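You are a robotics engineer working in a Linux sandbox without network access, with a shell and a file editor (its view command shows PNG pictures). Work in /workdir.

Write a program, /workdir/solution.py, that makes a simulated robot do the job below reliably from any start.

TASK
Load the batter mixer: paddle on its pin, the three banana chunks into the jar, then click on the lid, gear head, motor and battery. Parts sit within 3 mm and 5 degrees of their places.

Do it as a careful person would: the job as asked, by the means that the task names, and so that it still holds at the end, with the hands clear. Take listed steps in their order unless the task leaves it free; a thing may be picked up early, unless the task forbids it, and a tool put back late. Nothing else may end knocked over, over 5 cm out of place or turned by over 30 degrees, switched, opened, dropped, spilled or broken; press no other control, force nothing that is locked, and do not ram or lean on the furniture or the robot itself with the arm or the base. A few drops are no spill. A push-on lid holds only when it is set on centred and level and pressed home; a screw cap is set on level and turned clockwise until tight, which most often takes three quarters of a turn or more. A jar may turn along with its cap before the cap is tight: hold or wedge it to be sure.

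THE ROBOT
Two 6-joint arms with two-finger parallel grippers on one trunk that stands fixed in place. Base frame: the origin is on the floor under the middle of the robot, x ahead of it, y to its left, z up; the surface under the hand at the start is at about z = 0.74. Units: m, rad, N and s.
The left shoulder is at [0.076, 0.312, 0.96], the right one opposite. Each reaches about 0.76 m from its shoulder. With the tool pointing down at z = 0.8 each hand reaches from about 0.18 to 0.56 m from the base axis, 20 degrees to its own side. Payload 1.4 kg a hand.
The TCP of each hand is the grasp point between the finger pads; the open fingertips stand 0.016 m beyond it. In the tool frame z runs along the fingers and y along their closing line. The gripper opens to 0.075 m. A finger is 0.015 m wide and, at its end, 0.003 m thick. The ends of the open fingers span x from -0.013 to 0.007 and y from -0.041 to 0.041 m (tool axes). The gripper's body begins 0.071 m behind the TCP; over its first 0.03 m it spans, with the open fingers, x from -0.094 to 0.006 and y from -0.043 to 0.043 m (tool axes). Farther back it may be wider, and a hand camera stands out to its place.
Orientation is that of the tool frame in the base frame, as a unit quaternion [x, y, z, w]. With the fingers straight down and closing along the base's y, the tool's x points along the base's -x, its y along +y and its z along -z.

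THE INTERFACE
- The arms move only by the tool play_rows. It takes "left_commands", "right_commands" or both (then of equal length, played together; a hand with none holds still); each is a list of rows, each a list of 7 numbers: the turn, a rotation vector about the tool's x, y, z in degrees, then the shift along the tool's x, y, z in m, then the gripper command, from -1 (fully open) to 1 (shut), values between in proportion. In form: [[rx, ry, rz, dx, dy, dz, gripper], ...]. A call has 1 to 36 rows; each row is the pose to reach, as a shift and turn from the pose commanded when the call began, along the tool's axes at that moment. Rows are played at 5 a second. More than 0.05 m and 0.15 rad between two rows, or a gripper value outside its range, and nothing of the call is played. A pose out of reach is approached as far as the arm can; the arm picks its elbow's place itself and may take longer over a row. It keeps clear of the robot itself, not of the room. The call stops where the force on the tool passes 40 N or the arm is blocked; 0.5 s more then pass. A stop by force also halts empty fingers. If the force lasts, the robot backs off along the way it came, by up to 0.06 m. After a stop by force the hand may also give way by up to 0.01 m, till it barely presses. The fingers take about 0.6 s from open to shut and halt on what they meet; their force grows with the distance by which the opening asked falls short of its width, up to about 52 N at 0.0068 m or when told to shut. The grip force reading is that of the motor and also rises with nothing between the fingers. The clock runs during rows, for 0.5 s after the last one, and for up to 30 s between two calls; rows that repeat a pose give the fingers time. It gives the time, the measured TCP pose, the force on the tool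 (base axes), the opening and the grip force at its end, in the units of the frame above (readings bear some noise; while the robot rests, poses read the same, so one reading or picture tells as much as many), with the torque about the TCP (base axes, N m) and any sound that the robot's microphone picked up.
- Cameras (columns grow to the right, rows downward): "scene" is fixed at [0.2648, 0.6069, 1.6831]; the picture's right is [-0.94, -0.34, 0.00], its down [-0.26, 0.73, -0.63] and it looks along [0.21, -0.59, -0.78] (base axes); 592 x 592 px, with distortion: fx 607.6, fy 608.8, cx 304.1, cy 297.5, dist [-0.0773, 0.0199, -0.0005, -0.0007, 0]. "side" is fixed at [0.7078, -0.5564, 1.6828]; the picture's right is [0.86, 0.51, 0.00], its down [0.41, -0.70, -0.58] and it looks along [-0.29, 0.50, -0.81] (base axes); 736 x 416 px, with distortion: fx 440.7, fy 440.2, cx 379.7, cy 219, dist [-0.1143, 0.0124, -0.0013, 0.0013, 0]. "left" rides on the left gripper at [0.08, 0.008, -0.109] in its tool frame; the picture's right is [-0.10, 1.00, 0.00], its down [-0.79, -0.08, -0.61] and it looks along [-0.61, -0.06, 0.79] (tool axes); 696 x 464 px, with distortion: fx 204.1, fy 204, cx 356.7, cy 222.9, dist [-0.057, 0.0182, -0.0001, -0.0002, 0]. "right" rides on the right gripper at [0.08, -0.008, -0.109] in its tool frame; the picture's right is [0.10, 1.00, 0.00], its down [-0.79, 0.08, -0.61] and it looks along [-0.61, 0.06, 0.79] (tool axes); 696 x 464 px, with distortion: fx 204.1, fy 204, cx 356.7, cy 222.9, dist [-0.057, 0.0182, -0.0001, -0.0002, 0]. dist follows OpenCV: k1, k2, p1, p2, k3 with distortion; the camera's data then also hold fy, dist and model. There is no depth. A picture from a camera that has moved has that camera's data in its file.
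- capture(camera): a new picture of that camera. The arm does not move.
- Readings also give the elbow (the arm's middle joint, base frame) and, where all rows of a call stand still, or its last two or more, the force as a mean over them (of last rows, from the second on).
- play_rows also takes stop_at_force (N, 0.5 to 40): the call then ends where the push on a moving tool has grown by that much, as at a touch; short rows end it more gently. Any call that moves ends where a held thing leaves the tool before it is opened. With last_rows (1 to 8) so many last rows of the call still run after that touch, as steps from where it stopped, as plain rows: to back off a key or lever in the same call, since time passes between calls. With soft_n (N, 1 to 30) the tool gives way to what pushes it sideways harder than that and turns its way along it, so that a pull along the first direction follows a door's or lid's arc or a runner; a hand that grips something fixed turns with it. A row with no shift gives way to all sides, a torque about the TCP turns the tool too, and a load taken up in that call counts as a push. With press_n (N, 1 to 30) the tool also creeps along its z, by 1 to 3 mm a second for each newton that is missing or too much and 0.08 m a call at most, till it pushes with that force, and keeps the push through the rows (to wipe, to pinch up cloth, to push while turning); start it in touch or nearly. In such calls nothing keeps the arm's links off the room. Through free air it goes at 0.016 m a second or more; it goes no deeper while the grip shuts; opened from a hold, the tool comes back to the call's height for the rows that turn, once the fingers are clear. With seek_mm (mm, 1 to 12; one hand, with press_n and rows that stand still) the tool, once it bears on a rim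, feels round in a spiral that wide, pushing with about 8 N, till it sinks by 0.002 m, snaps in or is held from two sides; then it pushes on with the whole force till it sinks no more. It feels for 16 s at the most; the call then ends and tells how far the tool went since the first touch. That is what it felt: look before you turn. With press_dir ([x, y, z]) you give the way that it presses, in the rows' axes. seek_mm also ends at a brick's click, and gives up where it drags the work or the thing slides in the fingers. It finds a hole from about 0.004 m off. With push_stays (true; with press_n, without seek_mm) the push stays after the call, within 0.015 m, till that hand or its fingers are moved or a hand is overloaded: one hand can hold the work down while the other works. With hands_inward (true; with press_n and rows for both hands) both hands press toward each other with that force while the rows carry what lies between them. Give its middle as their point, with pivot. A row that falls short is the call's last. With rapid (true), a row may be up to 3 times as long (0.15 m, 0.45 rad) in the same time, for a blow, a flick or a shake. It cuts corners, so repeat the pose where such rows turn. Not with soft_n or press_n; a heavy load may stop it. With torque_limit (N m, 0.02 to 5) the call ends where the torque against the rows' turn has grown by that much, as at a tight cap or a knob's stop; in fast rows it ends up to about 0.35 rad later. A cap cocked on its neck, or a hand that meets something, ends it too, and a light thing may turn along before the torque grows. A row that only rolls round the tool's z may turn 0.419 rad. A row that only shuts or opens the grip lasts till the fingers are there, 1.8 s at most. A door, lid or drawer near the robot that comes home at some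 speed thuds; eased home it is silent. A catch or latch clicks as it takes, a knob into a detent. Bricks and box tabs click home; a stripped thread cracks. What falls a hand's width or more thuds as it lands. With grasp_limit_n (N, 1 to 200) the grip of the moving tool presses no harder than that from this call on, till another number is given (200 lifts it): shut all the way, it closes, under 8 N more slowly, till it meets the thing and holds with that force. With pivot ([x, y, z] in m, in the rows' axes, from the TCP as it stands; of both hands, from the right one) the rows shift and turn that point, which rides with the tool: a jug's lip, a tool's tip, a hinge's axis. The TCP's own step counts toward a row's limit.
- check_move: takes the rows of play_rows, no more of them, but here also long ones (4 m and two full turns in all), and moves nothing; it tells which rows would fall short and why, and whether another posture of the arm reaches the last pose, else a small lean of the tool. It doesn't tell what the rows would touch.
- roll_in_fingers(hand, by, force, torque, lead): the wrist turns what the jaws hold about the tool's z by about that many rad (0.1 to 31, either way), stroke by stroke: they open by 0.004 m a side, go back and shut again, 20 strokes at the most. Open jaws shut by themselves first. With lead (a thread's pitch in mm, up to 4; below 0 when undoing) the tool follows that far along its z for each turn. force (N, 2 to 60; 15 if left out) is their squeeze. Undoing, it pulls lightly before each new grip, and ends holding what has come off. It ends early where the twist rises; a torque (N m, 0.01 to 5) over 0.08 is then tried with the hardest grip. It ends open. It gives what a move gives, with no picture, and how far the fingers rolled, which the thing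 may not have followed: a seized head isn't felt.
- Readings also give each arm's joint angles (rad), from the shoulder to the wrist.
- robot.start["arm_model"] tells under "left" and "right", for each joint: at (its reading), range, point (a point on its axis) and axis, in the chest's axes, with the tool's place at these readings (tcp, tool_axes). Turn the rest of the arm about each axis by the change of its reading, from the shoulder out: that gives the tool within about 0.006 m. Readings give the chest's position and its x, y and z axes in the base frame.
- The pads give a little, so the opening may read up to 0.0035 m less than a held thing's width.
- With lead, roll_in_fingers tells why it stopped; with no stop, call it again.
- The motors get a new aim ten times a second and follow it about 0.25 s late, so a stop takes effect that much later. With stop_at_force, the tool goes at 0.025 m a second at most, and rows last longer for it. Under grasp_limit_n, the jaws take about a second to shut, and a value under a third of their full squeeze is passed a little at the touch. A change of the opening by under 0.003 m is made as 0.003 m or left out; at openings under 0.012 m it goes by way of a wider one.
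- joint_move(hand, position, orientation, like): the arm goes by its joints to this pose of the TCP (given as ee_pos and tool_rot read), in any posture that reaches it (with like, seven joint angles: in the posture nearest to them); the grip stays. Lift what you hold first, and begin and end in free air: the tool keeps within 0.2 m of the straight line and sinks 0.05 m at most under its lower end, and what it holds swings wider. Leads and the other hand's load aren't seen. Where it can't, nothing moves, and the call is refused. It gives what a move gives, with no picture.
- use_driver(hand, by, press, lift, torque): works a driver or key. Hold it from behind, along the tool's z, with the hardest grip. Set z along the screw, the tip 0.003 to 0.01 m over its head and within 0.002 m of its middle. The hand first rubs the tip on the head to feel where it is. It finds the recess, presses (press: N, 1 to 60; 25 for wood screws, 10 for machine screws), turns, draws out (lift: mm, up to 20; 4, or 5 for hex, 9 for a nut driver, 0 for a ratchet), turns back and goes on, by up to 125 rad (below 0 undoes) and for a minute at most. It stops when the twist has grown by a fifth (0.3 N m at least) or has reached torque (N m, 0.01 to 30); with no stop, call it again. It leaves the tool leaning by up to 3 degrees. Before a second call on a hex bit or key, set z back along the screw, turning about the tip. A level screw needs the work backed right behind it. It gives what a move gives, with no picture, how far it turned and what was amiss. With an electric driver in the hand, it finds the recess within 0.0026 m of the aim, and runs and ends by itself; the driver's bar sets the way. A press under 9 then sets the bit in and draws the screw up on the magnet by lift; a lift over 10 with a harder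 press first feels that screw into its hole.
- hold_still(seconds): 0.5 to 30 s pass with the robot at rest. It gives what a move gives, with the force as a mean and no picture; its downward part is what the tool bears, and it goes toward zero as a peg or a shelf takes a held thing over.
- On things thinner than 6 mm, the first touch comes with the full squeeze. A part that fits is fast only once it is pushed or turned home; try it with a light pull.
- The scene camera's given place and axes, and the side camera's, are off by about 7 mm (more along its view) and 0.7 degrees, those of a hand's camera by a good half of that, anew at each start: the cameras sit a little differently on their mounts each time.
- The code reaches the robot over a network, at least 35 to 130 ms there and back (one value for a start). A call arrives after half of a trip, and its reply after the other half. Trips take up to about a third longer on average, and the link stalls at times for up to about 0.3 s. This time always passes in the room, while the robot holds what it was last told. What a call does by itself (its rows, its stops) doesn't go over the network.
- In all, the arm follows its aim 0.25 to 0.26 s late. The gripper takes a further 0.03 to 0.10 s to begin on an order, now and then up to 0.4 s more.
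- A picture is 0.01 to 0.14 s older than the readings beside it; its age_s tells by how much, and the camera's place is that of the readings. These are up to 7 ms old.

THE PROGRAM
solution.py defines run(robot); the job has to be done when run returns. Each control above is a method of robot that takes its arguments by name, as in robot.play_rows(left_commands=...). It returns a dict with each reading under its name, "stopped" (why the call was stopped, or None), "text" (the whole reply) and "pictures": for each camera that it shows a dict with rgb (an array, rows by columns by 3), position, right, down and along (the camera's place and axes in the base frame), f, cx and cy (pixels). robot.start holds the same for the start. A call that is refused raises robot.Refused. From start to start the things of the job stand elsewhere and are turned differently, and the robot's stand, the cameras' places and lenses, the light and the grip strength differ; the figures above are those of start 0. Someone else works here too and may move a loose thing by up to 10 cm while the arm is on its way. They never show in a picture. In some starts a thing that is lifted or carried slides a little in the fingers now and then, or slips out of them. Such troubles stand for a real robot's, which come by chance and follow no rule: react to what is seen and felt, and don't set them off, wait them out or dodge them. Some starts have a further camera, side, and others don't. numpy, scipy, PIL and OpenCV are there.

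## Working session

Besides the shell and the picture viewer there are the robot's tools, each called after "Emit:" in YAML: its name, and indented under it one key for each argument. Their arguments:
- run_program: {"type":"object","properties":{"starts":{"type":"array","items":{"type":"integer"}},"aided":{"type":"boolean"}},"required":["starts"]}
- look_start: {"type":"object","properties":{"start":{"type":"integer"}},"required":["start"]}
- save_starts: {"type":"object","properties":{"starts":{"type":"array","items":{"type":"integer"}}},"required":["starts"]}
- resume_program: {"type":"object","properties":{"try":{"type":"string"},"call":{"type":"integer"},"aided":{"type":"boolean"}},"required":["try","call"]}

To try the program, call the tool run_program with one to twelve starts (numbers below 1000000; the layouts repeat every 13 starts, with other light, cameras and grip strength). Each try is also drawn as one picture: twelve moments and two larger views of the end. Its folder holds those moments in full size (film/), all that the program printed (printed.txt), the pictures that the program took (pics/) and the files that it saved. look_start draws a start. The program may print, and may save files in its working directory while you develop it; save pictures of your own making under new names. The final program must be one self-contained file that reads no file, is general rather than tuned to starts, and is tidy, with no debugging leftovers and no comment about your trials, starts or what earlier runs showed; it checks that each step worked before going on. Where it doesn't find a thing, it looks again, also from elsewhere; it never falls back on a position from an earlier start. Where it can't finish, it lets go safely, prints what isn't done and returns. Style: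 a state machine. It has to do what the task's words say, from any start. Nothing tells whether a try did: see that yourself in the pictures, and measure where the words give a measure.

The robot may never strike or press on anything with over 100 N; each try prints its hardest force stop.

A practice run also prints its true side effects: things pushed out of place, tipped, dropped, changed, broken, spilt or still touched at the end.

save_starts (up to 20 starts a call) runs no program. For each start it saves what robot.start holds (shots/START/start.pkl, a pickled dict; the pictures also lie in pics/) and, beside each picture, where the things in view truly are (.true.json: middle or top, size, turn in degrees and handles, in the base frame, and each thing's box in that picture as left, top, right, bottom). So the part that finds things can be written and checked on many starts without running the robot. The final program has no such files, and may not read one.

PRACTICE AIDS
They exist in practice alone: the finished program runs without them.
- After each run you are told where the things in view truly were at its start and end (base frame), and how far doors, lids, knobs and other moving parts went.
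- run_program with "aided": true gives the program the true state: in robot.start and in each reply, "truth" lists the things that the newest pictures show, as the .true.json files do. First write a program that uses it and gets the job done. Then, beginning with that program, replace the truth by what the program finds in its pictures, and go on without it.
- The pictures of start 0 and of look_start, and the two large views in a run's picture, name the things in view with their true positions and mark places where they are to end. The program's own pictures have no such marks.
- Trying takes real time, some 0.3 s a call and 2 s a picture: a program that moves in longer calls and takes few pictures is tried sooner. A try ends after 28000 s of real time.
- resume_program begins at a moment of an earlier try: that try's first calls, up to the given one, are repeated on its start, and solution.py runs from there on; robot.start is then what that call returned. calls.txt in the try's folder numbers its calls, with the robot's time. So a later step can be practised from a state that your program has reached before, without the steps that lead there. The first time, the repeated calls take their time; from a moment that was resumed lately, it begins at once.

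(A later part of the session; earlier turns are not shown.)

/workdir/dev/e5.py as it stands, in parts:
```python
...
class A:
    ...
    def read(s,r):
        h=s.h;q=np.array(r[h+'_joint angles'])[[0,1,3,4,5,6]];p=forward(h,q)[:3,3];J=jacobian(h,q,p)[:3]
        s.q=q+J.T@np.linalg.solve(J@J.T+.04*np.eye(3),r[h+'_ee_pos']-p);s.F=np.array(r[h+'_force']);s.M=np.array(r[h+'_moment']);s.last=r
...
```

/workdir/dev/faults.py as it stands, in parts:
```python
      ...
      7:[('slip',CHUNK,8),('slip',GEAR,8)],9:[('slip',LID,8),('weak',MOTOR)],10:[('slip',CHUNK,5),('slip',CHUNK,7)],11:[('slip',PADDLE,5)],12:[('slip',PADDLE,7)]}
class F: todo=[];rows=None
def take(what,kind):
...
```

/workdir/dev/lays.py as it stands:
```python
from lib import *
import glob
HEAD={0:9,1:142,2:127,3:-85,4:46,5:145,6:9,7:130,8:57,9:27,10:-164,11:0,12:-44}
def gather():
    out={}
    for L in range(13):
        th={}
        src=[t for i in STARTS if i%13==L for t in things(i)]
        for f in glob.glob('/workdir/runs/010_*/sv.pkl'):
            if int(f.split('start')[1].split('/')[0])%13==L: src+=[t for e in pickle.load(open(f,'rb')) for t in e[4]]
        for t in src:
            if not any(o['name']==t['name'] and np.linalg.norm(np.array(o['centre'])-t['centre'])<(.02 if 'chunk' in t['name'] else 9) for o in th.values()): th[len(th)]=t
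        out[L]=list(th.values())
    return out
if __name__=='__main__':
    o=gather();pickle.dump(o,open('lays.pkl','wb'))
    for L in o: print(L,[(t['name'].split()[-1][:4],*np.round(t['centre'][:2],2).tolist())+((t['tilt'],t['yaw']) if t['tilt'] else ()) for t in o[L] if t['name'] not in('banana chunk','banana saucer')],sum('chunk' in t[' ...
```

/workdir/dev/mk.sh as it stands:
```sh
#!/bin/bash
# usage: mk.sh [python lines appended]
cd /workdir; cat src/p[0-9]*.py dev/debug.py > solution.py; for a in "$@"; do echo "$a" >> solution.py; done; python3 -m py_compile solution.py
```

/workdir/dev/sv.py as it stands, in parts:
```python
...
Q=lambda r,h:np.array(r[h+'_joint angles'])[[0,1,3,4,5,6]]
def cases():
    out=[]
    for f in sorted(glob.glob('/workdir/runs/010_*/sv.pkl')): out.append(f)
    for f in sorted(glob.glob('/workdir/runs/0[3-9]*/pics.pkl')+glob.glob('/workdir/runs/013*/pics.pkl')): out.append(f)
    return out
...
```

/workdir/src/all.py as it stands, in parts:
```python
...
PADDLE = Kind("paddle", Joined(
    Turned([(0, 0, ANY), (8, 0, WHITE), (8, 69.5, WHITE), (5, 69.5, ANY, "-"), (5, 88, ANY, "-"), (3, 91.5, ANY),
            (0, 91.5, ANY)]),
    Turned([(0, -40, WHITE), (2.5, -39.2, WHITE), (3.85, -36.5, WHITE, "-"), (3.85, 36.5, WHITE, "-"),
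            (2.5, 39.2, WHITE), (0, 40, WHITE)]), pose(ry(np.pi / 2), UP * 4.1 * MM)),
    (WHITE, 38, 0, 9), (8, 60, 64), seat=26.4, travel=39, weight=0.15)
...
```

View /tmp/s.png

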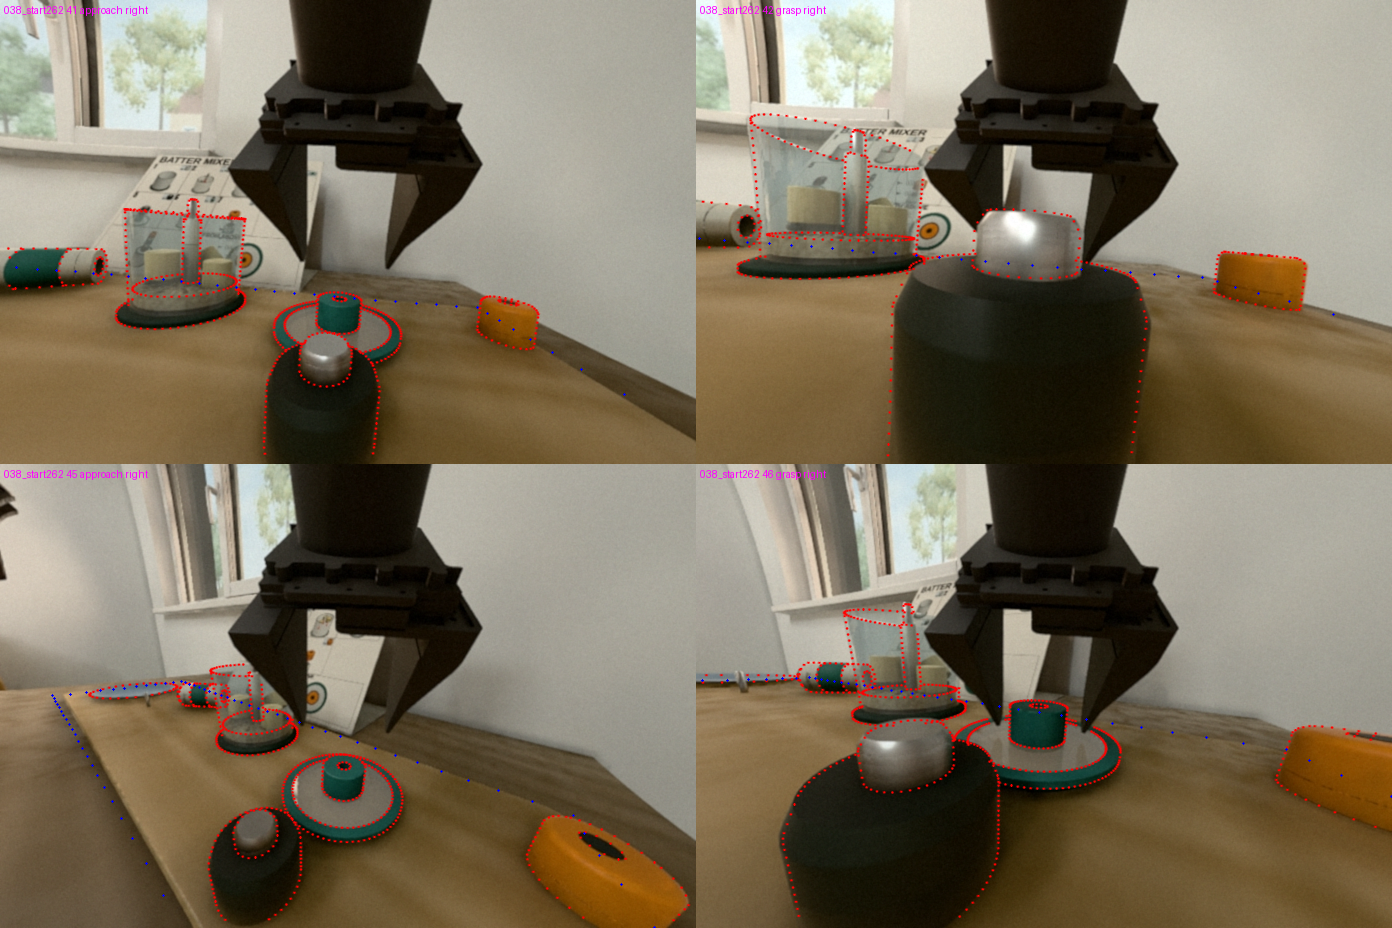

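```bash
cd /workdir/dev; sed -i "s/^def cases():/def cases():\n    if os.environ.get('ONLY'): return sorted(glob.glob('\/workdir\/runs\/'+os.environ['ONLY']+'\/pics.pkl'))/" sv.py; ONLY='03[478]_*' OMP_NUM_THREADS=1 timeout 578 python3 sv.py | cut -c1-220
```

```text
26 L0 9s  jar 0.69/8 pad 0.80/11 ban 0.70/9 ban 0.67/7 ban 0.61/9 lid 0.77/8 gea 0.74/10/0 mot 0.77/9/0h8 bat 0.85/6/0 sau 0.60/7
208 L0 9s  jar 0.72/8 pad 0.71/9 ban 0.75/11 ban 0.75/8 ban 0.67/12 lid 0.82/5 gea 0.76/5/0 mot 0.80/8/0h7 bat 0.92/5/0 sau 0.62/9
260 L0 9s  jar 0.74/9 pad 0.82/10 ban 0.72/11 ban 0.69/12 ban 0.70/13 lid 0.76/9 gea 0.77/12/2 mot 0.81/11/0h7 bat 0.87/7/0 sau 0.63/11
40 L1 9s  jar 0.70/4 pad 0.79/3 ban 0.83/3 ban 0.81/6 ban 0.78/4 lid 0.79/9 gea 0.75/12/0 mot 0.82/7/-0h141 bat 0.85/11/1 sau 0.62/4
209 L1 8s  jar 0.72/1 pad 0.75/2 ban 0.81/3 ban 0.75/3 ban 0.66/3 lid 0.85/5 gea 0.73/8/0 mot 0.79/3/-0h141 bat 0.91/6/0 sau 0.64/4
261 L1 8s  jar 0.73/4 pad 0.77/4 ban 0.77/4 ban 0.76/6 ban 0.64/6 lid 0.88/7 gea 0.76/13/0 mot 0.79/7/-0h142 bat 0.86/10/0 sau 0.63/7
15 L2 9s  jar 0.77/3 pad 0.86/5 ban 0.85/4 ban 0.78/5 ban 0.73/5 lid 0.80/4 gea 0.82/3/0 mot 0.85/5/-0h128 bat 0.94/6/0 sau 0.54/5
262 L2 8s  jar 0.84/1 pad 0.78/2 ban 0.84/3 ban 0.78/2 ban 0.85/3 lid 0.80/1 gea 0.81/2/0 mot 0.84/3/-1h127 bat 0.87/6/0 sau 0.63/3
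16 L3 9s  jar 0.77/2 pad 0.76/3 ban 0.85/6 ban 0.81/4 ban 0.79/4 lid 0.83/0 gea 0.82/1/2 mot 0.91/1/0h-86 bat 0.90/2/1 sau 0.63/3
263 L3 9s  jar 0.77/5 pad 0.78/3 ban 0.83/6 ban 0.73/5 ban 0.70/6 lid 0.82/6 gea 0.76/8/1 mot 0.90/6/0h-87 bat 0.85/10/1 sau 0.63/5
264 L4 9s  jar 0.79/3 pad 0.85/3 ban 0.77/3 ban 0.74/4 ban 0.68/3 lid 0.83/4 gea 0.78/7/0 mot 0.82/4/0h-131 bat 0.92/5/0 sau 0.64/3
265 L5 9s  jar 0.69/14 pad 0.84/18 ban 0.79/19 ban 0.76/21 ban 0.66/19 lid 0.85/8 gea 0.60/5/-1 mot 0.82/12/-0h147 bat 0.84/8/0 sau 0.65/20
19 L6 8s  jar 0.76/7 pad 0.80/7 ban 0.79/6 ban 0.79/7 ban 0.74/6 lid 0.80/8 gea 0.79/10/0 mot 0.71/6/-1h-173 bat 0.89/9/0 sau 0.62/6
32 L6 9s  jar 0.68/6 pad 0.84/8 ban 0.75/7 ban 0.75/7 ban 0.68/7 lid 0.74/7 gea 0.79/8/0 mot 0.74/7/0h9 bat 0.93/8/0 sau 0.60/7
201 L6 9s  jar 0.80/3 pad 0.74/4 ban 0.76/5 ban 0.76/6 ban 0.76/6 lid 0.77/3 gea 0.74/5/0 mot 0.71/4/0h9 bat 0.86/4/1 sau 0.61/5
266 L6 8s  jar 0.76/7 pad 0.76/7 ban 0.71/6 ban 0.77/7 ban 0.62/7 lid 0.85/8 gea 0.79/10/0 mot 0.76/8/0h9 bat 0.89/9/0 sau 0.61/6
279 L6 7s  jar 0.74/6 pad 0.86/6 ban 0.71/6 ban 0.72/6 ban 0.73/6 lid 0.82/6 gea 0.80/8/0 mot 0.78/6/-0h9 bat 0.88/7/0 sau 0.62/6
20 L7 9s  jar 0.71/15 pad 0.83/17 ban 0.76/22 ban 0.67/20 ban 0.65/23 lid 0.84/15 gea 0.74/18/0 mot 0.89/17/-0h128 bat 0.84/19/0 sau 0.63/23
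202 L7 8s  jar 0.72/16 pad 0.85/20 ban 0.80/20 ban 0.78/22 ban 0.70/22 lid 0.84/16 gea 0.79/19/0 mot 0.84/18/-0h128 bat 0.92/21/0 sau 0.62/21
267 L7 8s  jar 0.72/13 pad 0.72/13 ban 0.79/18 ban 0.70/18 ban 0.68/17 lid 0.81/12 gea 0.76/14/0 mot 0.82/14/-0h129 bat 0.77/16/0 sau 0.65/18
21 L8 9s  jar 0.71/6 pad 0.75/4 ban 0.85/7 ban 0.81/5 ban 0.86/9 lid 0.85/12 gea 0.83/16/-2 mot 0.74/8/-0h56 bat 0.96/13/0 sau 0.56/9
203 L8 8s  jar 0.82/2 pad 0.88/6 ban 0.85/10 ban 0.89/12 ban 0.78/8 lid 0.84/6 gea 0.59/9/-2 mot 0.81/5/-1h56 bat 0.87/7/1 sau 0.57/13
21 L8 8s  jar 0.72/7 pad 0.76/3 ban 0.87/6 ban 0.83/4 ban 0.86/8 lid 0.85/13 gea 0.80/16/-2 mot 0.75/8/-0h56 bat 0.95/14/0 sau 0.55/8
22 L9 9s  jar 0.77/2 pad 0.85/1 ban 0.85/2 ban 0.81/3 ban 0.80/5 lid 0.78/7 gea 0.81/8/0 mot 0.82/4/-0h-153 bat 0.82/6/0 sau 0.53/3
204 L9 9s  jar 0.72/3 pad 0.75/1 ban 0.86/2 ban 0.83/2 ban 0.79/2 lid 0.87/6 gea 0.83/6/0 mot 0.85/4/-0h-154 bat 0.86/5/0 sau 0.52/3
269 L9 8s  jar 0.80/5 pad 0.84/2 ban 0.82/1 ban 0.85/1 ban 0.77/1 lid 0.85/9 gea 0.87/13/0 mot 0.83/7/0h-154 bat 0.85/10/0 sau 0.56/2
23 L10 9s  jar 0.70/7 pad 0.78/5 ban 0.84/3 ban 0.77/4 ban 0.76/5 lid 0.80/18 gea 0.90/20/0 mot 0.83/13/-0h-163 bat 0.75/25/-1 sau 0.62/5
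205 L10 8s  jar 0.76/6 pad 0.83/3 ban 0.84/5 ban 0.77/1 ban 0.80/2 lid 0.83/15 gea 0.91/17/0 mot 0.87/11/-0h-164 bat 0.79/21/-1 sau 0.63/3
270 L10 8s  jar 0.74/8 pad 0.79/5 ban 0.81/6 ban 0.70/5 ban 0.64/6 lid 0.85/20 gea 0.86/23/1 mot 0.85/15/-0h-163 bat 0.71/27/-2 sau 0.62/6
24 L11 8s  jar 0.74/5 pad 0.77/6 ban 0.85/8 ban 0.78/7 ban 0.78/9 lid 0.82/5 gea 0.83/6/0 mot 0.85/5/-0h-139 bat 0.95/8/0 sau 0.47/12
206 L11 9s  jar 0.74/4 pad 0.85/3 ban 0.85/4 ban 0.83/4 ban 0.80/4 lid 0.83/3 gea 0.87/4/0 mot 0.81/3/-0h-139 bat 0.87/4/0 sau 0.56/5
24 L11 8s  jar 0.73/6 pad 0.81/7 ban 0.85/9 ban 0.80/9 ban 0.84/11 lid 0.83/5 gea 0.82/7/0 mot 0.87/5/-0h-139 bat 0.94/8/0 sau 0.43/14
271 L11 10s  jar 0.77/6 pad 0.85/7 ban 0.81/8 ban 0.80/7 ban 0.79/10 lid 0.82/4 gea 0.83/6/0 mot 0.78/5/-0h-139 bat 0.87/4/0 sau 0.55/16
25 L12 9s  jar 0.70/11 pad 0.68/7 ban 0.72/10 ban 0.61/11 ban 0.61/9 lid 0.81/12 gea 0.84/14/0 mot 0.80/13/-0h-45 bat 0.94/14/0 sau 0.64/10
207 L12 7s  jar 0.78/9 pad 0.82/7 ban 0.69/7 ban 0.65/7 ban 0.64/9 lid 0.83/11 gea 0.80/12/0 mot 0.82/12/-0h-45 bat 0.94/12/0 sau 0.64/8
25 L12 9s  jar 0.68/9 pad 0.76/9 ban 0.70/9 ban 0.62/12 ban 0.62/12 lid 0.82/11 gea 0.85/10/0 mot 0.82/10/-0h-44 bat 0.93/10/0 sau 0.65/10
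```

```bash
cd /workdir/dev; export OMP_NUM_THREADS=1; python3 t7.py 'range(13)' | sed -E 's/ [0-9]+s$//' > /tmp/new.txt; SRC=/tmp/src_038 python3 t7.py 'range(13)' | sed -E 's/ [0-9]+s$//' > /tmp/old.txt; diff /tmp/old.txt /tmp/new.txt | cut -c1-300; wc -l /tmp/new.txt; grep -c NO /tmp/new.txt
```

```text
104 /tmp/new.txt
0
```

```bash
cd /workdir; diff -r /tmp/src_038 src -x all.py | grep -c '^[<>]'; awk 'length>120{print FILENAME": "FNR}' src/p[0-9]*.py; python3 - <<'E'
import re
s=open('/workdir/dev/faults.py').read()
i=s.index('PLAN={');j=s.index('class F:')
s=s[:i]+"PLAN={0:[('slip',PADDLE,6)],1:[('slip',PADDLE,7)],2:[('slip',PADDLE,5)],6:[('slip',PADDLE,6)],12:[('slip',PADDLE,7)],10:[]}\n"+s[j:]
open('/workdir/dev/faults.py','w').write(s)
E
dev/mk.sh && cat dev/faults.py >> solution.py && python3 -m py_compile solution.py && wc -l solution.py
```

```text
73
2402 solution.py
```

Emit:
run_program:
  starts: [260,270,300,301,305,311]
  aided: true

```text
start 260: the program ran to its end; ended at 606 s after 416 calls; force stops 0; side effects: none; picture: runs/041_start260/film.png
truly, at the start (base frame, m): mixer jar middle [0.564, 0.035, 0.804], turned 48.0 degrees; mixing paddle middle [0.529, 0.207, 0.8], turned -15.0 degrees; banana chunk middle [0.528, 0.363, 0.772], turned -90.0 degrees; banana chunk middle [0.524, 0.304, 0.772], turned -40.0 degrees; banana chunk middle [0.578, 0.33, 0.772], turned 10.0 degrees; splash lid middle [0.508, -0.277, 0.771], turned -90.0 degrees; gear head middle [0.497, -0.394, 0.776], turned -120.0 degrees; motor unit middle [0.679, -0.1, 0.777], turned 9.0 degrees; battery pack middle [0.504, -0.121, 0.772], turned -42.0 degrees; mixer board middle [0.561, 0.007, 0.762], turned -90.0 degrees; banana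 saucer middle [0.544, 0.332, 0.76], turned -90.0 degrees
truly, at the end (base frame, m): mixer jar middle [0.564, 0.035, 0.804], turned 48.0 degrees; mixing paddle middle [0.564, 0.034, 0.827], turned -12.0 degrees; banana chunk middle [0.541, 0.056, 0.798], turned -121.0 degrees; banana chunk middle [0.576, 0.011, 0.798], turned -72.0 degrees; banana chunk middle [0.594, 0.046, 0.798], turned -97.0 degrees; splash lid middle [0.564, 0.035, 0.864], turned -58.0 degrees; gear head middle [0.564, 0.035, 0.888], turned -68.0 degrees; motor unit middle [0.564, 0.035, 0.942], turned -156.0 degrees; battery pack middle [0.564, 0.034, 0.994], turned -28.0 degrees; banana saucer middle [0.544, 0.332, 0.76], turned -90.0 degrees; mixer board middle [0.561, 0.007, 0.762], turned -90.0 degrees
layout 0 [('slip', 'paddle')]
Setback: practice slip
The mixer is loaded and put together.
left to do 0 calls 416 real 1190

start 270: the program ran to its end; ended at 584 s after 439 calls; force stops 0; side effects: none; picture: runs/041_start270/film.png
truly, at the start (base frame, m): mixer jar middle [0.557, 0.056, 0.804], turned 25.0 degrees; mixing paddle middle [0.532, 0.197, 0.8], turned -17.0 degrees; banana chunk middle [0.537, 0.353, 0.772], turned -92.0 degrees; banana chunk middle [0.53, 0.294, 0.772], turned -42.0 degrees; banana chunk middle [0.585, 0.317, 0.772], turned 8.0 degrees; splash lid middle [0.507, -0.304, 0.771], turned 26.0 degrees; gear head middle [0.65, -0.362, 0.776], turned -29.0 degrees; motor unit middle [0.531, -0.16, 0.777], turned -166.0 degrees; battery pack middle [0.527, -0.473, 0.763], turned -54.0 degrees; mixer board middle [0.554, -0.004, 0.762], turned -92.0 degrees; banana saucer middle [0.551, 0.321, 0.76], turned -92.0 degrees
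truly, at the end (base frame, m): mixer jar middle [0.558, 0.057, 0.804], turned 25.0 degrees; mixing paddle middle [0.558, 0.057, 0.827], turned -50.0 degrees; banana chunk middle [0.526, 0.054, 0.793], turned -148.0 degrees; banana chunk middle [0.565, 0.083, 0.794], turned -76.0 degrees; banana chunk middle [0.585, 0.049, 0.798], turned -28.0 degrees; splash lid middle [0.558, 0.057, 0.864], turned 66.0 degrees; gear head middle [0.558, 0.057, 0.888], turned 1.0 degrees; motor unit middle [0.558, 0.057, 0.942], turned -25.0 degrees; battery pack middle [0.558, 0.057, 0.994], turned -76.0 degrees; banana saucer middle [0.551, 0.321, 0.76], turned -92.0 degrees; mixer board middle [0.554, -0.004, 0.762], turned -92.0 degrees
layout 10 []
The mixer is loaded and put together.
left to do 0 calls 439 real 1128

start 300: the program ran to its end; ended at 336 s after 132 calls; force stops 0; side effects: none; picture: runs/041_start300/film.png
truly, at the start (base frame, m): mixer jar middle [0.54, 0.006, 0.804], turned 0.0 degrees; mixing paddle middle [0.492, 0.187, 0.8], turned -16.0 degrees; banana chunk middle [0.494, 0.343, 0.772], turned -91.0 degrees; banana chunk middle [0.488, 0.285, 0.772], turned -41.0 degrees; banana chunk middle [0.543, 0.309, 0.772], turned 9.0 degrees; splash lid middle [0.46, -0.296, 0.771], turned -91.0 degrees; gear head middle [0.49, -0.434, 0.776], turned 25.0 degrees; motor unit middle [0.592, -0.184, 0.777], turned 142.0 degrees; battery pack middle [0.591, -0.367, 0.772], turned 159.0 degrees; banana saucer middle [0.509, 0.312, 0.76], turned -91.0 degrees
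truly, at the end (base frame, m): mixer jar middle [0.54, 0.006, 0.804], turned 0.0 degrees; mixing paddle middle [0.635, 0.069, 0.767], turned 160.0 degrees; banana chunk middle [0.494, 0.343, 0.772], turned -91.0 degrees; banana chunk middle [0.488, 0.285, 0.772], turned -41.0 degrees; banana chunk middle [0.543, 0.309, 0.772], turned 9.0 degrees; splash lid middle [0.46, -0.296, 0.771], turned -91.0 degrees; gear head middle [0.491, -0.434, 0.776], turned 25.0 degrees; motor unit middle [0.581, -0.196, 0.778], turned -130.0 degrees; battery pack middle [0.591, -0.367, 0.772], turned 159.0 degrees; banana saucer middle [0.509, 0.312, 0.76], turned -91.0 degrees; mixer board middle [0.519, -0.013, 0.762], turned -91.0 degrees
layout 1 [('slip', 'paddle')]
Setback: practice slip
Setback: the paddle is not where it was
Setback: the paddle is not where it was
Setback: the paddle is not where it was
Setback: the paddle is not between the fingers
Setback: the paddle is not where it was
Setback: the paddle is not between the fingers
Setback: no way to take up the paddle
Setback: the paddle is not where it was
Not done: paddle, banana chunk, banana chunk, banana chunk, lid, gear head, motor, battery
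left to do 8 calls 132 real 603

start 301: the program ran to its end; ended at 917 s after 525 calls; force stops 0; side effects: none; picture: runs/041_start301/film.png
truly, at the start (base frame, m): mixer jar middle [0.567, -0.097, 0.804], turned 83.0 degrees; mixing paddle middle [0.494, 0.166, 0.8], turned -14.0 degrees; banana chunk middle [0.491, 0.322, 0.772], turned -89.0 degrees; banana chunk middle [0.487, 0.263, 0.772], turned -39.0 degrees; banana chunk middle [0.541, 0.289, 0.772], turned 11.0 degrees; splash lid middle [0.591, -0.313, 0.771], turned -175.0 degrees; gear head middle [0.448, -0.267, 0.776], turned 14.0 degrees; motor unit middle [0.574, 0.101, 0.777], turned 130.0 degrees; battery pack middle [0.57, -0.439, 0.772], turned -109.0 degrees; banana saucer middle [0.507, 0.292, 0.76], turned -89.0 degrees
truly, at the end (base frame, m): mixer jar middle [0.568, -0.097, 0.804], turned 83.0 degrees; mixing paddle middle [0.567, -0.097, 0.827], turned 89.0 degrees; banana chunk middle [0.544, -0.08, 0.793], turned -133.0 degrees; banana chunk middle [0.587, -0.115, 0.794], turned -99.0 degrees; banana chunk middle [0.589, -0.072, 0.793], turned 158.0 degrees; splash lid middle [0.568, -0.097, 0.864], turned -154.0 degrees; gear head middle [0.568, -0.097, 0.888], turned 23.0 degrees; motor unit middle [0.568, -0.097, 0.942], turned -141.0 degrees; battery pack middle [0.568, -0.097, 0.994], turned -78.0 degrees; banana saucer middle [0.507, 0.292, 0.76], turned -89.0 degrees; mixer board middle [0.529, -0.033, 0.762], turned -89.0 degrees
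layout 2 [('slip', 'paddle')]
Setback: practice slip
Setback: the paddle is not between the fingers
Setback: the paddle is not where it was
Setback: no way to take up the paddle
Setback: the paddle is not where it was
Setback: the paddle is not where it was
The mixer is loaded and put together.
left to do 0 calls 525 real 1615

start 305: the program ran to its end; ended at 849 s after 601 calls; force stops 0; side effects: banana chunk broken; picture: runs/041_start305/film.png
truly, at the start (base frame, m): mixer jar middle [0.528, 0.062, 0.804], turned -162.0 degrees; mixing paddle middle [0.54, 0.25, 0.8], turned -15.0 degrees; banana chunk middle [0.54, 0.406, 0.772], turned -90.0 degrees; banana chunk middle [0.535, 0.347, 0.772], turned -40.0 degrees; banana chunk middle [0.589, 0.372, 0.772], turned 10.0 degrees; splash lid middle [0.571, -0.191, 0.771], turned -69.0 degrees; gear head middle [0.495, -0.346, 0.776], turned -90.0 degrees; motor unit middle [0.665, 0.045, 0.777], turned 9.0 degrees; battery pack middle [0.571, -0.351, 0.772], turned -1.0 degrees; banana saucer middle [0.555, 0.375, 0.76], turned -90.0 degrees
truly, at the end (base frame, m): mixer jar middle [0.504, 0.033, 0.804], turned -163.0 degrees; mixing paddle middle [0.505, 0.033, 0.827], turned -53.0 degrees; banana chunk middle [0.477, 0.034, 0.794], turned 116.0 degrees; banana chunk middle [0.535, 0.032, 0.794], turned -92.0 degrees; banana chunk middle [0.494, 0.005, 0.791], turned -2.0 degrees; splash lid middle [0.504, 0.033, 0.864], turned -41.0 degrees; gear head middle [0.504, 0.033, 0.888], turned -51.0 degrees; motor unit middle [0.504, 0.033, 0.942], turned -132.0 degrees; battery pack middle [0.504, 0.033, 0.994], turned 38.0 degrees; banana saucer middle [0.555, 0.375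, 0.76], turned -90.0 degrees; mixer board middle [0.57, 0.05, 0.762], turned -90.0 degrees
layout 6 [('slip', 'paddle')]
Setback: practice slip
Setback: the fingers missed the banana chunk
Setback: the banana chunk is not where it was
Setback: no way to take up the banana chunk
Setback: the banana chunk is not where it was
The mixer is loaded and put together.
left to do 0 calls 601 real 1601

start 311: the program ran to its end; ended at 715 s after 496 calls; force stops 0; side effects: none; picture: runs/041_start311/film.png
truly, at the start (base frame, m): mixer jar middle [0.54, 0.091, 0.804], turned -46.0 degrees; mixing paddle middle [0.484, 0.254, 0.8], turned -16.0 degrees; banana chunk middle [0.486, 0.41, 0.772], turned -91.0 degrees; banana chunk middle [0.48, 0.351, 0.772], turned -41.0 degrees; banana chunk middle [0.534, 0.376, 0.772], turned 9.0 degrees; splash lid middle [0.431, -0.26, 0.771], turned -171.0 degrees; gear head middle [0.567, -0.223, 0.776], turned -138.0 degrees; motor unit middle [0.597, -0.125, 0.777], turned -47.0 degrees; battery pack middle [0.539, -0.365, 0.772], turned -174.0 degrees; banana saucer middle [0.5, 0.379, 0.76], turned -91.0 degrees
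truly, at the end (base frame, m): mixer jar middle [0.541, 0.092, 0.804], turned -46.0 degrees; mixing paddle middle [0.54, 0.092, 0.827], turned -70.0 degrees; banana chunk middle [0.564, 0.078, 0.793], turned -103.0 degrees; banana chunk middle [0.515, 0.107, 0.793], turned -110.0 degrees; banana chunk middle [0.557, 0.113, 0.794], turned 117.0 degrees; splash lid middle [0.541, 0.092, 0.864], turned -139.0 degrees; gear head middle [0.541, 0.092, 0.888], turned -109.0 degrees; motor unit middle [0.541, 0.092, 0.942], turned -164.0 degrees; battery pack middle [0.541, 0.092, 0.994], turned -118.0 degrees; banana saucer middle [0.501, 0.379, 0.76], turned -91.0 degrees; mixer board middle [0.511, 0.054, 0.762], turned -91.0 degrees; mixer leaflet middle [0.773, 0.102, 0.873], turned -87.0 degrees
layout 12 [('slip', 'paddle')]
Setback: practice slip
Setback: the right arm stopped in row 7 (right hand): the held thing left the tool; the commanded pose is now the measured one
The mixer is loaded and put together.
left to do 0 calls 496 real 1388
```

```bash
cd /workdir; awk '/== choose banana/{f=1} /== choose lid/{f=0} f' runs/041_start305/log.txt | cut -c1-200 | head -170; sed -n 1,45p runs/041_start305/log.txt | cut -c1-160
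```

```text
== choose banana chunk #86 t=124 real=242
== approach banana chunk #86 t=124 real=242
     pick left c0.0 th45 sk0 h23 staged=False q[ -5.9  35.1 118.5 -18.7  93.5   2.3]
  pic24 #89 left 
     jar ok 0.42 e[ 1.1 10.7  8.9] tl0/0 
     find banana chunk 0.74 e[-4.3 10.5  0.9] tl1/0
     pick left c0.0 th45 sk0 h23 staged=False q[ -6.2  35.1 118.7 -19.2  92.6   2.2]
== grasp banana chunk #89 t=128 real=248
     settle 4 calls [-0.2  0.7 -0.8] lag [-0.   0.1 -0.2  1.1  0.2 -0.1]
  pic25 #95 left 
     banana chunk ok 0.45 e[-4.1 10.5  0.7] tl1/0 
     pinch [(28.0, 1.6), (28.0, 1.4)]
  pic26 #100 left 
     hold q0.74 slid 0.6mm 0.1deg w28.0 
== carry banana chunk #100 t=141 real=263
== drop banana chunk #100 t=141 real=263
  pic27 #102 left 
  pic28 #103 right 
     hold q0.74 slid 0.3mm 1.1deg w28.0 
     jar ok 0.72 e[-1.1  9.7  8.9] tl0/0 
     jar ok 0.71 e[-0.5 10.3  8.9] tl0/0 
     settle 0 calls [-0.1 -0.2 -1.1] lag [ 0.4  1.3  0.9 -1.4  0.7 -0.6]
     settle 0 calls [-0.6  0.6 -0.8] lag [ 0.   1.1  0.9 -1.   0.  -0.3]
  pic29 #108 right 
     contents [0.591, 0.342, 0.304, 0.275] in view 1.0
== choose banana chunk #108 t=156 real=286
== approach banana chunk #108 t=156 real=286
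     pick left c0.1 th50 sk-0 h23 staged=False q[-14.8  37.3 118.7 -25.8  86.4  -3.2]
  pic30 #111 left 
     find banana chunk 0.75 e[-5.6 11.1  1.1] tl1/0
     pick left c0.0 th50 sk0 h23 staged=False q[-15.1  37.  119.2 -26.4  85.6  -2.7]
== grasp banana chunk #111 t=161 real=294
     settle 3 calls [0.6 0.6 0.6] lag [-0.1  0.1 -0.2 -1.1  0.6 -0. ]
  pic31 #116 left 
     banana chunk ok 0.80 e[-5.8 10.7  1.4] tl1/0 
     pinch [(28.0, 1.7), (29.0, 0.1), (29.0, 0.1), (27.6, 1.7), (27.6, 1.8)]
  pic32 #124 left 
     hold q0.78 slid 1.9mm 0.9deg w27.6 
== carry banana chunk #124 t=176 real=310
== drop banana chunk #124 t=176 real=310
  pic33 #126 left 
  pic34 #127 right 
     hold q0.85 slid 0.9mm 0.7deg w27.6 
     jar ok 0.73 e[-0.4  9.7  8.9] tl0/0 
     jar ok 0.68 e[-0.4 10.4  8.9] tl0/0 
     settle 2 calls [ 0.1 -0.7 -0.7] lag [ 0.   0.1 -0.2 -0.  -0.8  0. ]
     settle 0 calls [-0.9 -0.7 -1.2] lag [ 0.2  1.2  0.8 -1.1  0.4  0.3]
  pic35 #134 right 
     contents [0.614, 0.418, 0.266, 0.164] in view 1.0
== choose banana chunk #134 t=193 real=337
== approach banana chunk #134 t=193 real=338
     pick left c0.0 th40 sk0 h23 staged=False q[-8.9 45.1 95.9 -1.5 90.6  0.9]
  pic36 #137 left 
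     find banana chunk 0.74 e[-4.  10.9  0.2] tl1/0
     pick left c0.0 th45 sk-0 h23 staged=False q[ -9.   43.9 101.7 -11.1  90.1   0.9]
== grasp banana chunk #137 t=199 real=345
     settle 4 calls [ 0.5  0.  -1.2] lag [-0.   0.2 -0.3 -0.1  0.6 -0. ]
  pic37 #143 left 
     banana chunk ok 0.75 e[-4.9 10.5  0.3] tl1/0 
     pinch [(27.6, 0.8), (27.6, 0.7), (27.3, 0.0), (27.3, 0.0), (26.2, 0.0), (26.2, 0.0), (29.0, 0.1), (25.2, 0.1), (25.2, 0.1), (28.3, 0.1), (24.1, 0.1), (24.1, 0.1), (27.3, 0.0), (23.1, 0.2), (23.1,
   hold_still 0.0
   hold_still 0.1
  !!  the fingers missed the banana chunk
== recover banana chunk #164 t=226 real=374
  pic38 #167 left 
  pic39 #168 right 
     jar ok 0.67 e[-0.8 10.3  8.9] tl0/0 
     jar ok 0.63 e[-0.9 10.2  8.9] tl0/0 
     banana chunk FAIL 0.46 e[-5.1  9.2  0.2] tl1/0 
     find banana chunk 0.79 e[-3.6 16.5  0.5] tl2/0
== choose banana chunk #168 t=232 real=382
== approach banana chunk #168 t=232 real=382
     pick left c0.1 th20 sk-0 h23 staged=False q[-9.3 60.1 59.3 41.8 98.7 28.5]
  pic40 #171 left 
     find banana chunk None
     find banana chunk None
  !!  the banana chunk is not where it was
== recover banana chunk #171 t=236 real=388
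  pic41 #174 left 
  pic42 #175 right 
     jar ok 0.66 e[ 0.4 11.5  8.9] tl0/0 
     jar ok 0.67 e[ 0.4 11.3  8.9] tl0/0 
     find banana chunk 0.52 e[ -42.4 -404.5  -22.4] tl35/90
== choose banana chunk #175 t=242 real=401
== approach banana chunk #175 t=242 real=401
     pick right c0.3 th5 sk0 h23 staged=False q[ -4.1  26.6 132.6 -18.6  91.7 -24.1]
  pic43 #178 right 
     jar ok 0.62 e[ 0.5 11.4  8.9] tl0/0 
     battery FAIL 0.33 e[8.5 9.6 0.3] tl0/0 
     find battery 0.76 e[14.1 11.4  0.6] tl0/0
     find banana chunk None
     find banana chunk 0.67 e[  -8.2 -407.1  -41.3] tl90/90
== approach banana chunk #178 t=250 real=414
     pick none
  !!  no way to take up the banana chunk
== recover banana chunk #178 t=250 real=417
  pic44 #181 right 
  pic45 #182 left 
     jar ok 0.68 e[ 1.8 12.6  8.7] tl0/0 
     jar ok 0.66 e[ 1.7 12.6  8.7] tl0/0 
     find banana chunk 0.57 e[  88.1 -190.2  -26. ] tl31/25
     banana chunk FAIL 0.47 e[  87.9 -189.8  -25.8] tl32/25 
== choose banana chunk #182 t=261 real=432
== approach banana chunk #182 t=261 real=432
     pick right c0.2 th70 sk0 h23 staged=False q[15.3 62.4 61.6 17.  90.5  7.9]
  pic46 #185 right 
     jar ok 0.58 e[ 1.9 12.8  8.6] tl0/0 
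     find banana chunk None
     find banana chunk 0.56 e[ 184.2 -174.7  -41.8] tl92/25
== approach banana chunk #185 t=269 real=442
     pick right c18.8 th-60 sk-23 h30 staged=True q[  9.8  83.7  32.1  15.7  61.4 -61. ]
  pic47 #188 right 
     jar ok 0.73 e[ 2.3 12.7  8.5] tl0/0 
     find banana chunk None
     find banana chunk None
     banana chunk FAIL 0.13 e[ 185.1 -173.6  -41.7] tl92/25 
  !!  the banana chunk is not where it was
== recover banana chunk #188 t=277 real=454
  pic48 #191 right 
  pic49 #192 left 
     jar ok 0.67 e[ 3.1 13.6  8.5] tl0/0 
     jar ok 0.69 e[ 3.  13.6  8.5] tl0/0 
     find banana chunk 0.51 e[-4.7 18.2 -0.6] tl0/0
     banana chunk FAIL 0.50 e[-4.1 18.  -0.1] tl0/0 
== choose banana chunk #192 t=286 real=466
== approach banana chunk #192 t=286 real=466
     pick left c0.2 th20 sk-0 h23 staged=False q[-10.9  61.6  56.4  44.5  79.5 -29.3]
  pic50 #195 left 
     jar ok 0.60 e[ 2.9 13.8  8.5] tl0/0 
     motor FAIL 0.25 e[ 2.6 14.   0.2] tl90/90 
     find banana chunk 0.61 e[-4.1 17.9 -0.7] tl90/0
== approach banana chunk #195 t=294 real=474
     pick left c1.8 th110 sk-0 h11 staged=False q[-11.1  62.1  55.4  46.4  78.1 -35.7]
  pic51 #198 left 
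     jar ok 0.62 e[ 2.6 14.1  8.5] tl0/0 
     motor FAIL 0.29 e[ 2.4 14.2  0.3] tl90/90 
     find banana chunk 0.60 e[-4.1 17.9 -1.2] tl90/0
     pick left c2.0 th110 sk0 h11 staged=False q[-11.2  63.6  52.6  49.8  76.1 -43.7]
== grasp banana chunk #198 t=297 real=480
     settle 4 calls [ 0.9 -0.2  0. ] lag [ 0.   0.1 -0.1 -1.1 -0.8 -0. ]
  pic52 #204 left 
     banana chunk ok 0.51 e[-4.3 16.8 -1. ] tl91/0 
     settle 0 calls [ 0.9 -0.   1.9] lag [ 0.3 -1.2 -0.1 -0.5  0.4  0.5]
  pic53 #206 left 
     banana chunk ok 0.44 e[-3.4 16.  -1.1] tl91/0 
     settle 3 calls [ 0.8 -0.4  1.3] lag [-0.   0.1 -1.3  1.  -0.8 -0. ]
  pic54 #211 left 
     banana chunk ok 0.47 e[-3.2 16.2 -1.2] tl91/0 
     pinch [(28.3, 0.0), (28.3, 0.1), (27.3, 0.1), (27.3, 0.0), (26.2, 0.1), (26.2, 0.1), (29.0, 0.0), (25.2, 0.1), (25.2, 0.1), (28.3, 0.0), (24.5, 0.3), (24.5, 0.4), (27.3, 0.0), (23.8, 2.0), (23.8,
  pic55 #231 left 
     hold q0.57 slid 2.7mm 2.4deg w23.8 
== carry banana chunk #231 t=330 real=523
== drop banana chunk #231 t=330 real=523
  pic56 #233 left 
  pic57 #234 right 
     hold q0.62 slid 0.4mm 2.0deg w23.8 
     jar ok 0.66 e[ 2.1 14.7  8.5] tl0/0 
     jar ok 0.69 e[ 2.4 15.   8.5] tl0/0 
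     settle 2 calls [-0.4  1.2 -1.1] lag [-0.1  0.2 -0.9  1.   0.5 -0. ]
     settle 0 calls [-1.   0.3 -1.8] lag [-0.3  1.2  1.3 -1.4 -0.7  0. ]
  pic58 #241 right 
     contents [0.665, 0.454, 0.364, 0.307] in view 1.0
== survey paddle #0 t=0 real=0
  pic0 #5 left 
  pic1 #6 right 
     find jar 0.71 e[4.6 7.  0.5] tl0/0
     jar ok 0.71 e[4.5 7.2 0.5] tl0/0 
     jar ok 0.69 e[8.  8.5 0.5] tl0/0 
     find saucer 0.63 e[-4.3 11.2 -0.3] tl0/0
     saucer FAIL 0.24 e[-4.3 11.5 -0.3] tl0/0 
     board [0.574, 0.06] 1.6 [([0.57, 0.05, 0.762], -90.0)]
     find lid 0.77 e[ 4.1  6.  -0.8] tl0/0
     find motor 0.68 e[2.9 7.  0.3] tl90/90
     find battery 0.82 e[ 5.3  5.7 -0.1] tl0/0
     find gear head 0.80 e[ 5.8  5.8 -0.2] tl0/0
     find paddle 0.84 e[ 0.2  9.1 -0.1] tl0/0
     find banana chunk 0.86 e[ 0.4  9.  -0.4] tl0/0
     find banana chunk 0.74 e[ 2.2  8.5 -0.3] tl0/0
     find banana chunk 0.76 e[0.8 8.7 0.8] tl1/0
== choose paddle #6 t=7 real=30
== approach paddle #6 t=7 real=30
     pick left c0.0 th40 sk0 h60 staged=False q[  4.7  33.1 108.3  -1.1  89.5  -0.4]
  pic2 #10 left 
     jar ok 0.73 e[2.1 8.7 0.5] tl0/0 
     find paddle 0.81 e[-2.8  9.   0. ] tl0/0
     pick left c0.0 th40 sk0 h60 staged=False q[  4.8  32.3 109.6  -1.6  89.5  -0.4]
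== grasp paddle #10 t=23 real=53
     settle 1 calls [ 0.6 -0.6 -1.6] lag [ 0.1 -0.   1.  -1.5 -0.6  0.1]
  pic3 #13 left 
     paddle ok 0.70 e[-3.1  9.2  0. ] tl0/0 
  pic4 #16 left 
     hold q0.78 slid 1.5mm 2.0deg w14.7 
  FAULT slip paddle
== carry paddle #16 t=32 real=68
   #18 l n1 F[ 0.1  1.2 -4.4] w26.9 g0.1  heard: thud
   hold_still 0.1
  !!  practice slip
== recover paddle #20 t=39 real=80
  pic5 #24 left 
  pic6 #25 right 
     jar ok 0.72 e[-0.4  8.4  0.4] tl0/0 
     jar ok 0.68 e[-0.3  8.3  0.4] tl0/0 
     find paddle 0.89 e[-3.2  9.2 -0.1] tl0/0
== choose paddle #25 t=44 real=96
== approach paddle #25 t=44 real=96
     pick left c0.0 th40 sk-0 h60 staged=False q[ 13.5  37.8 100.3   2.   89.9  -0.2]
  pic7 #28 left 
```

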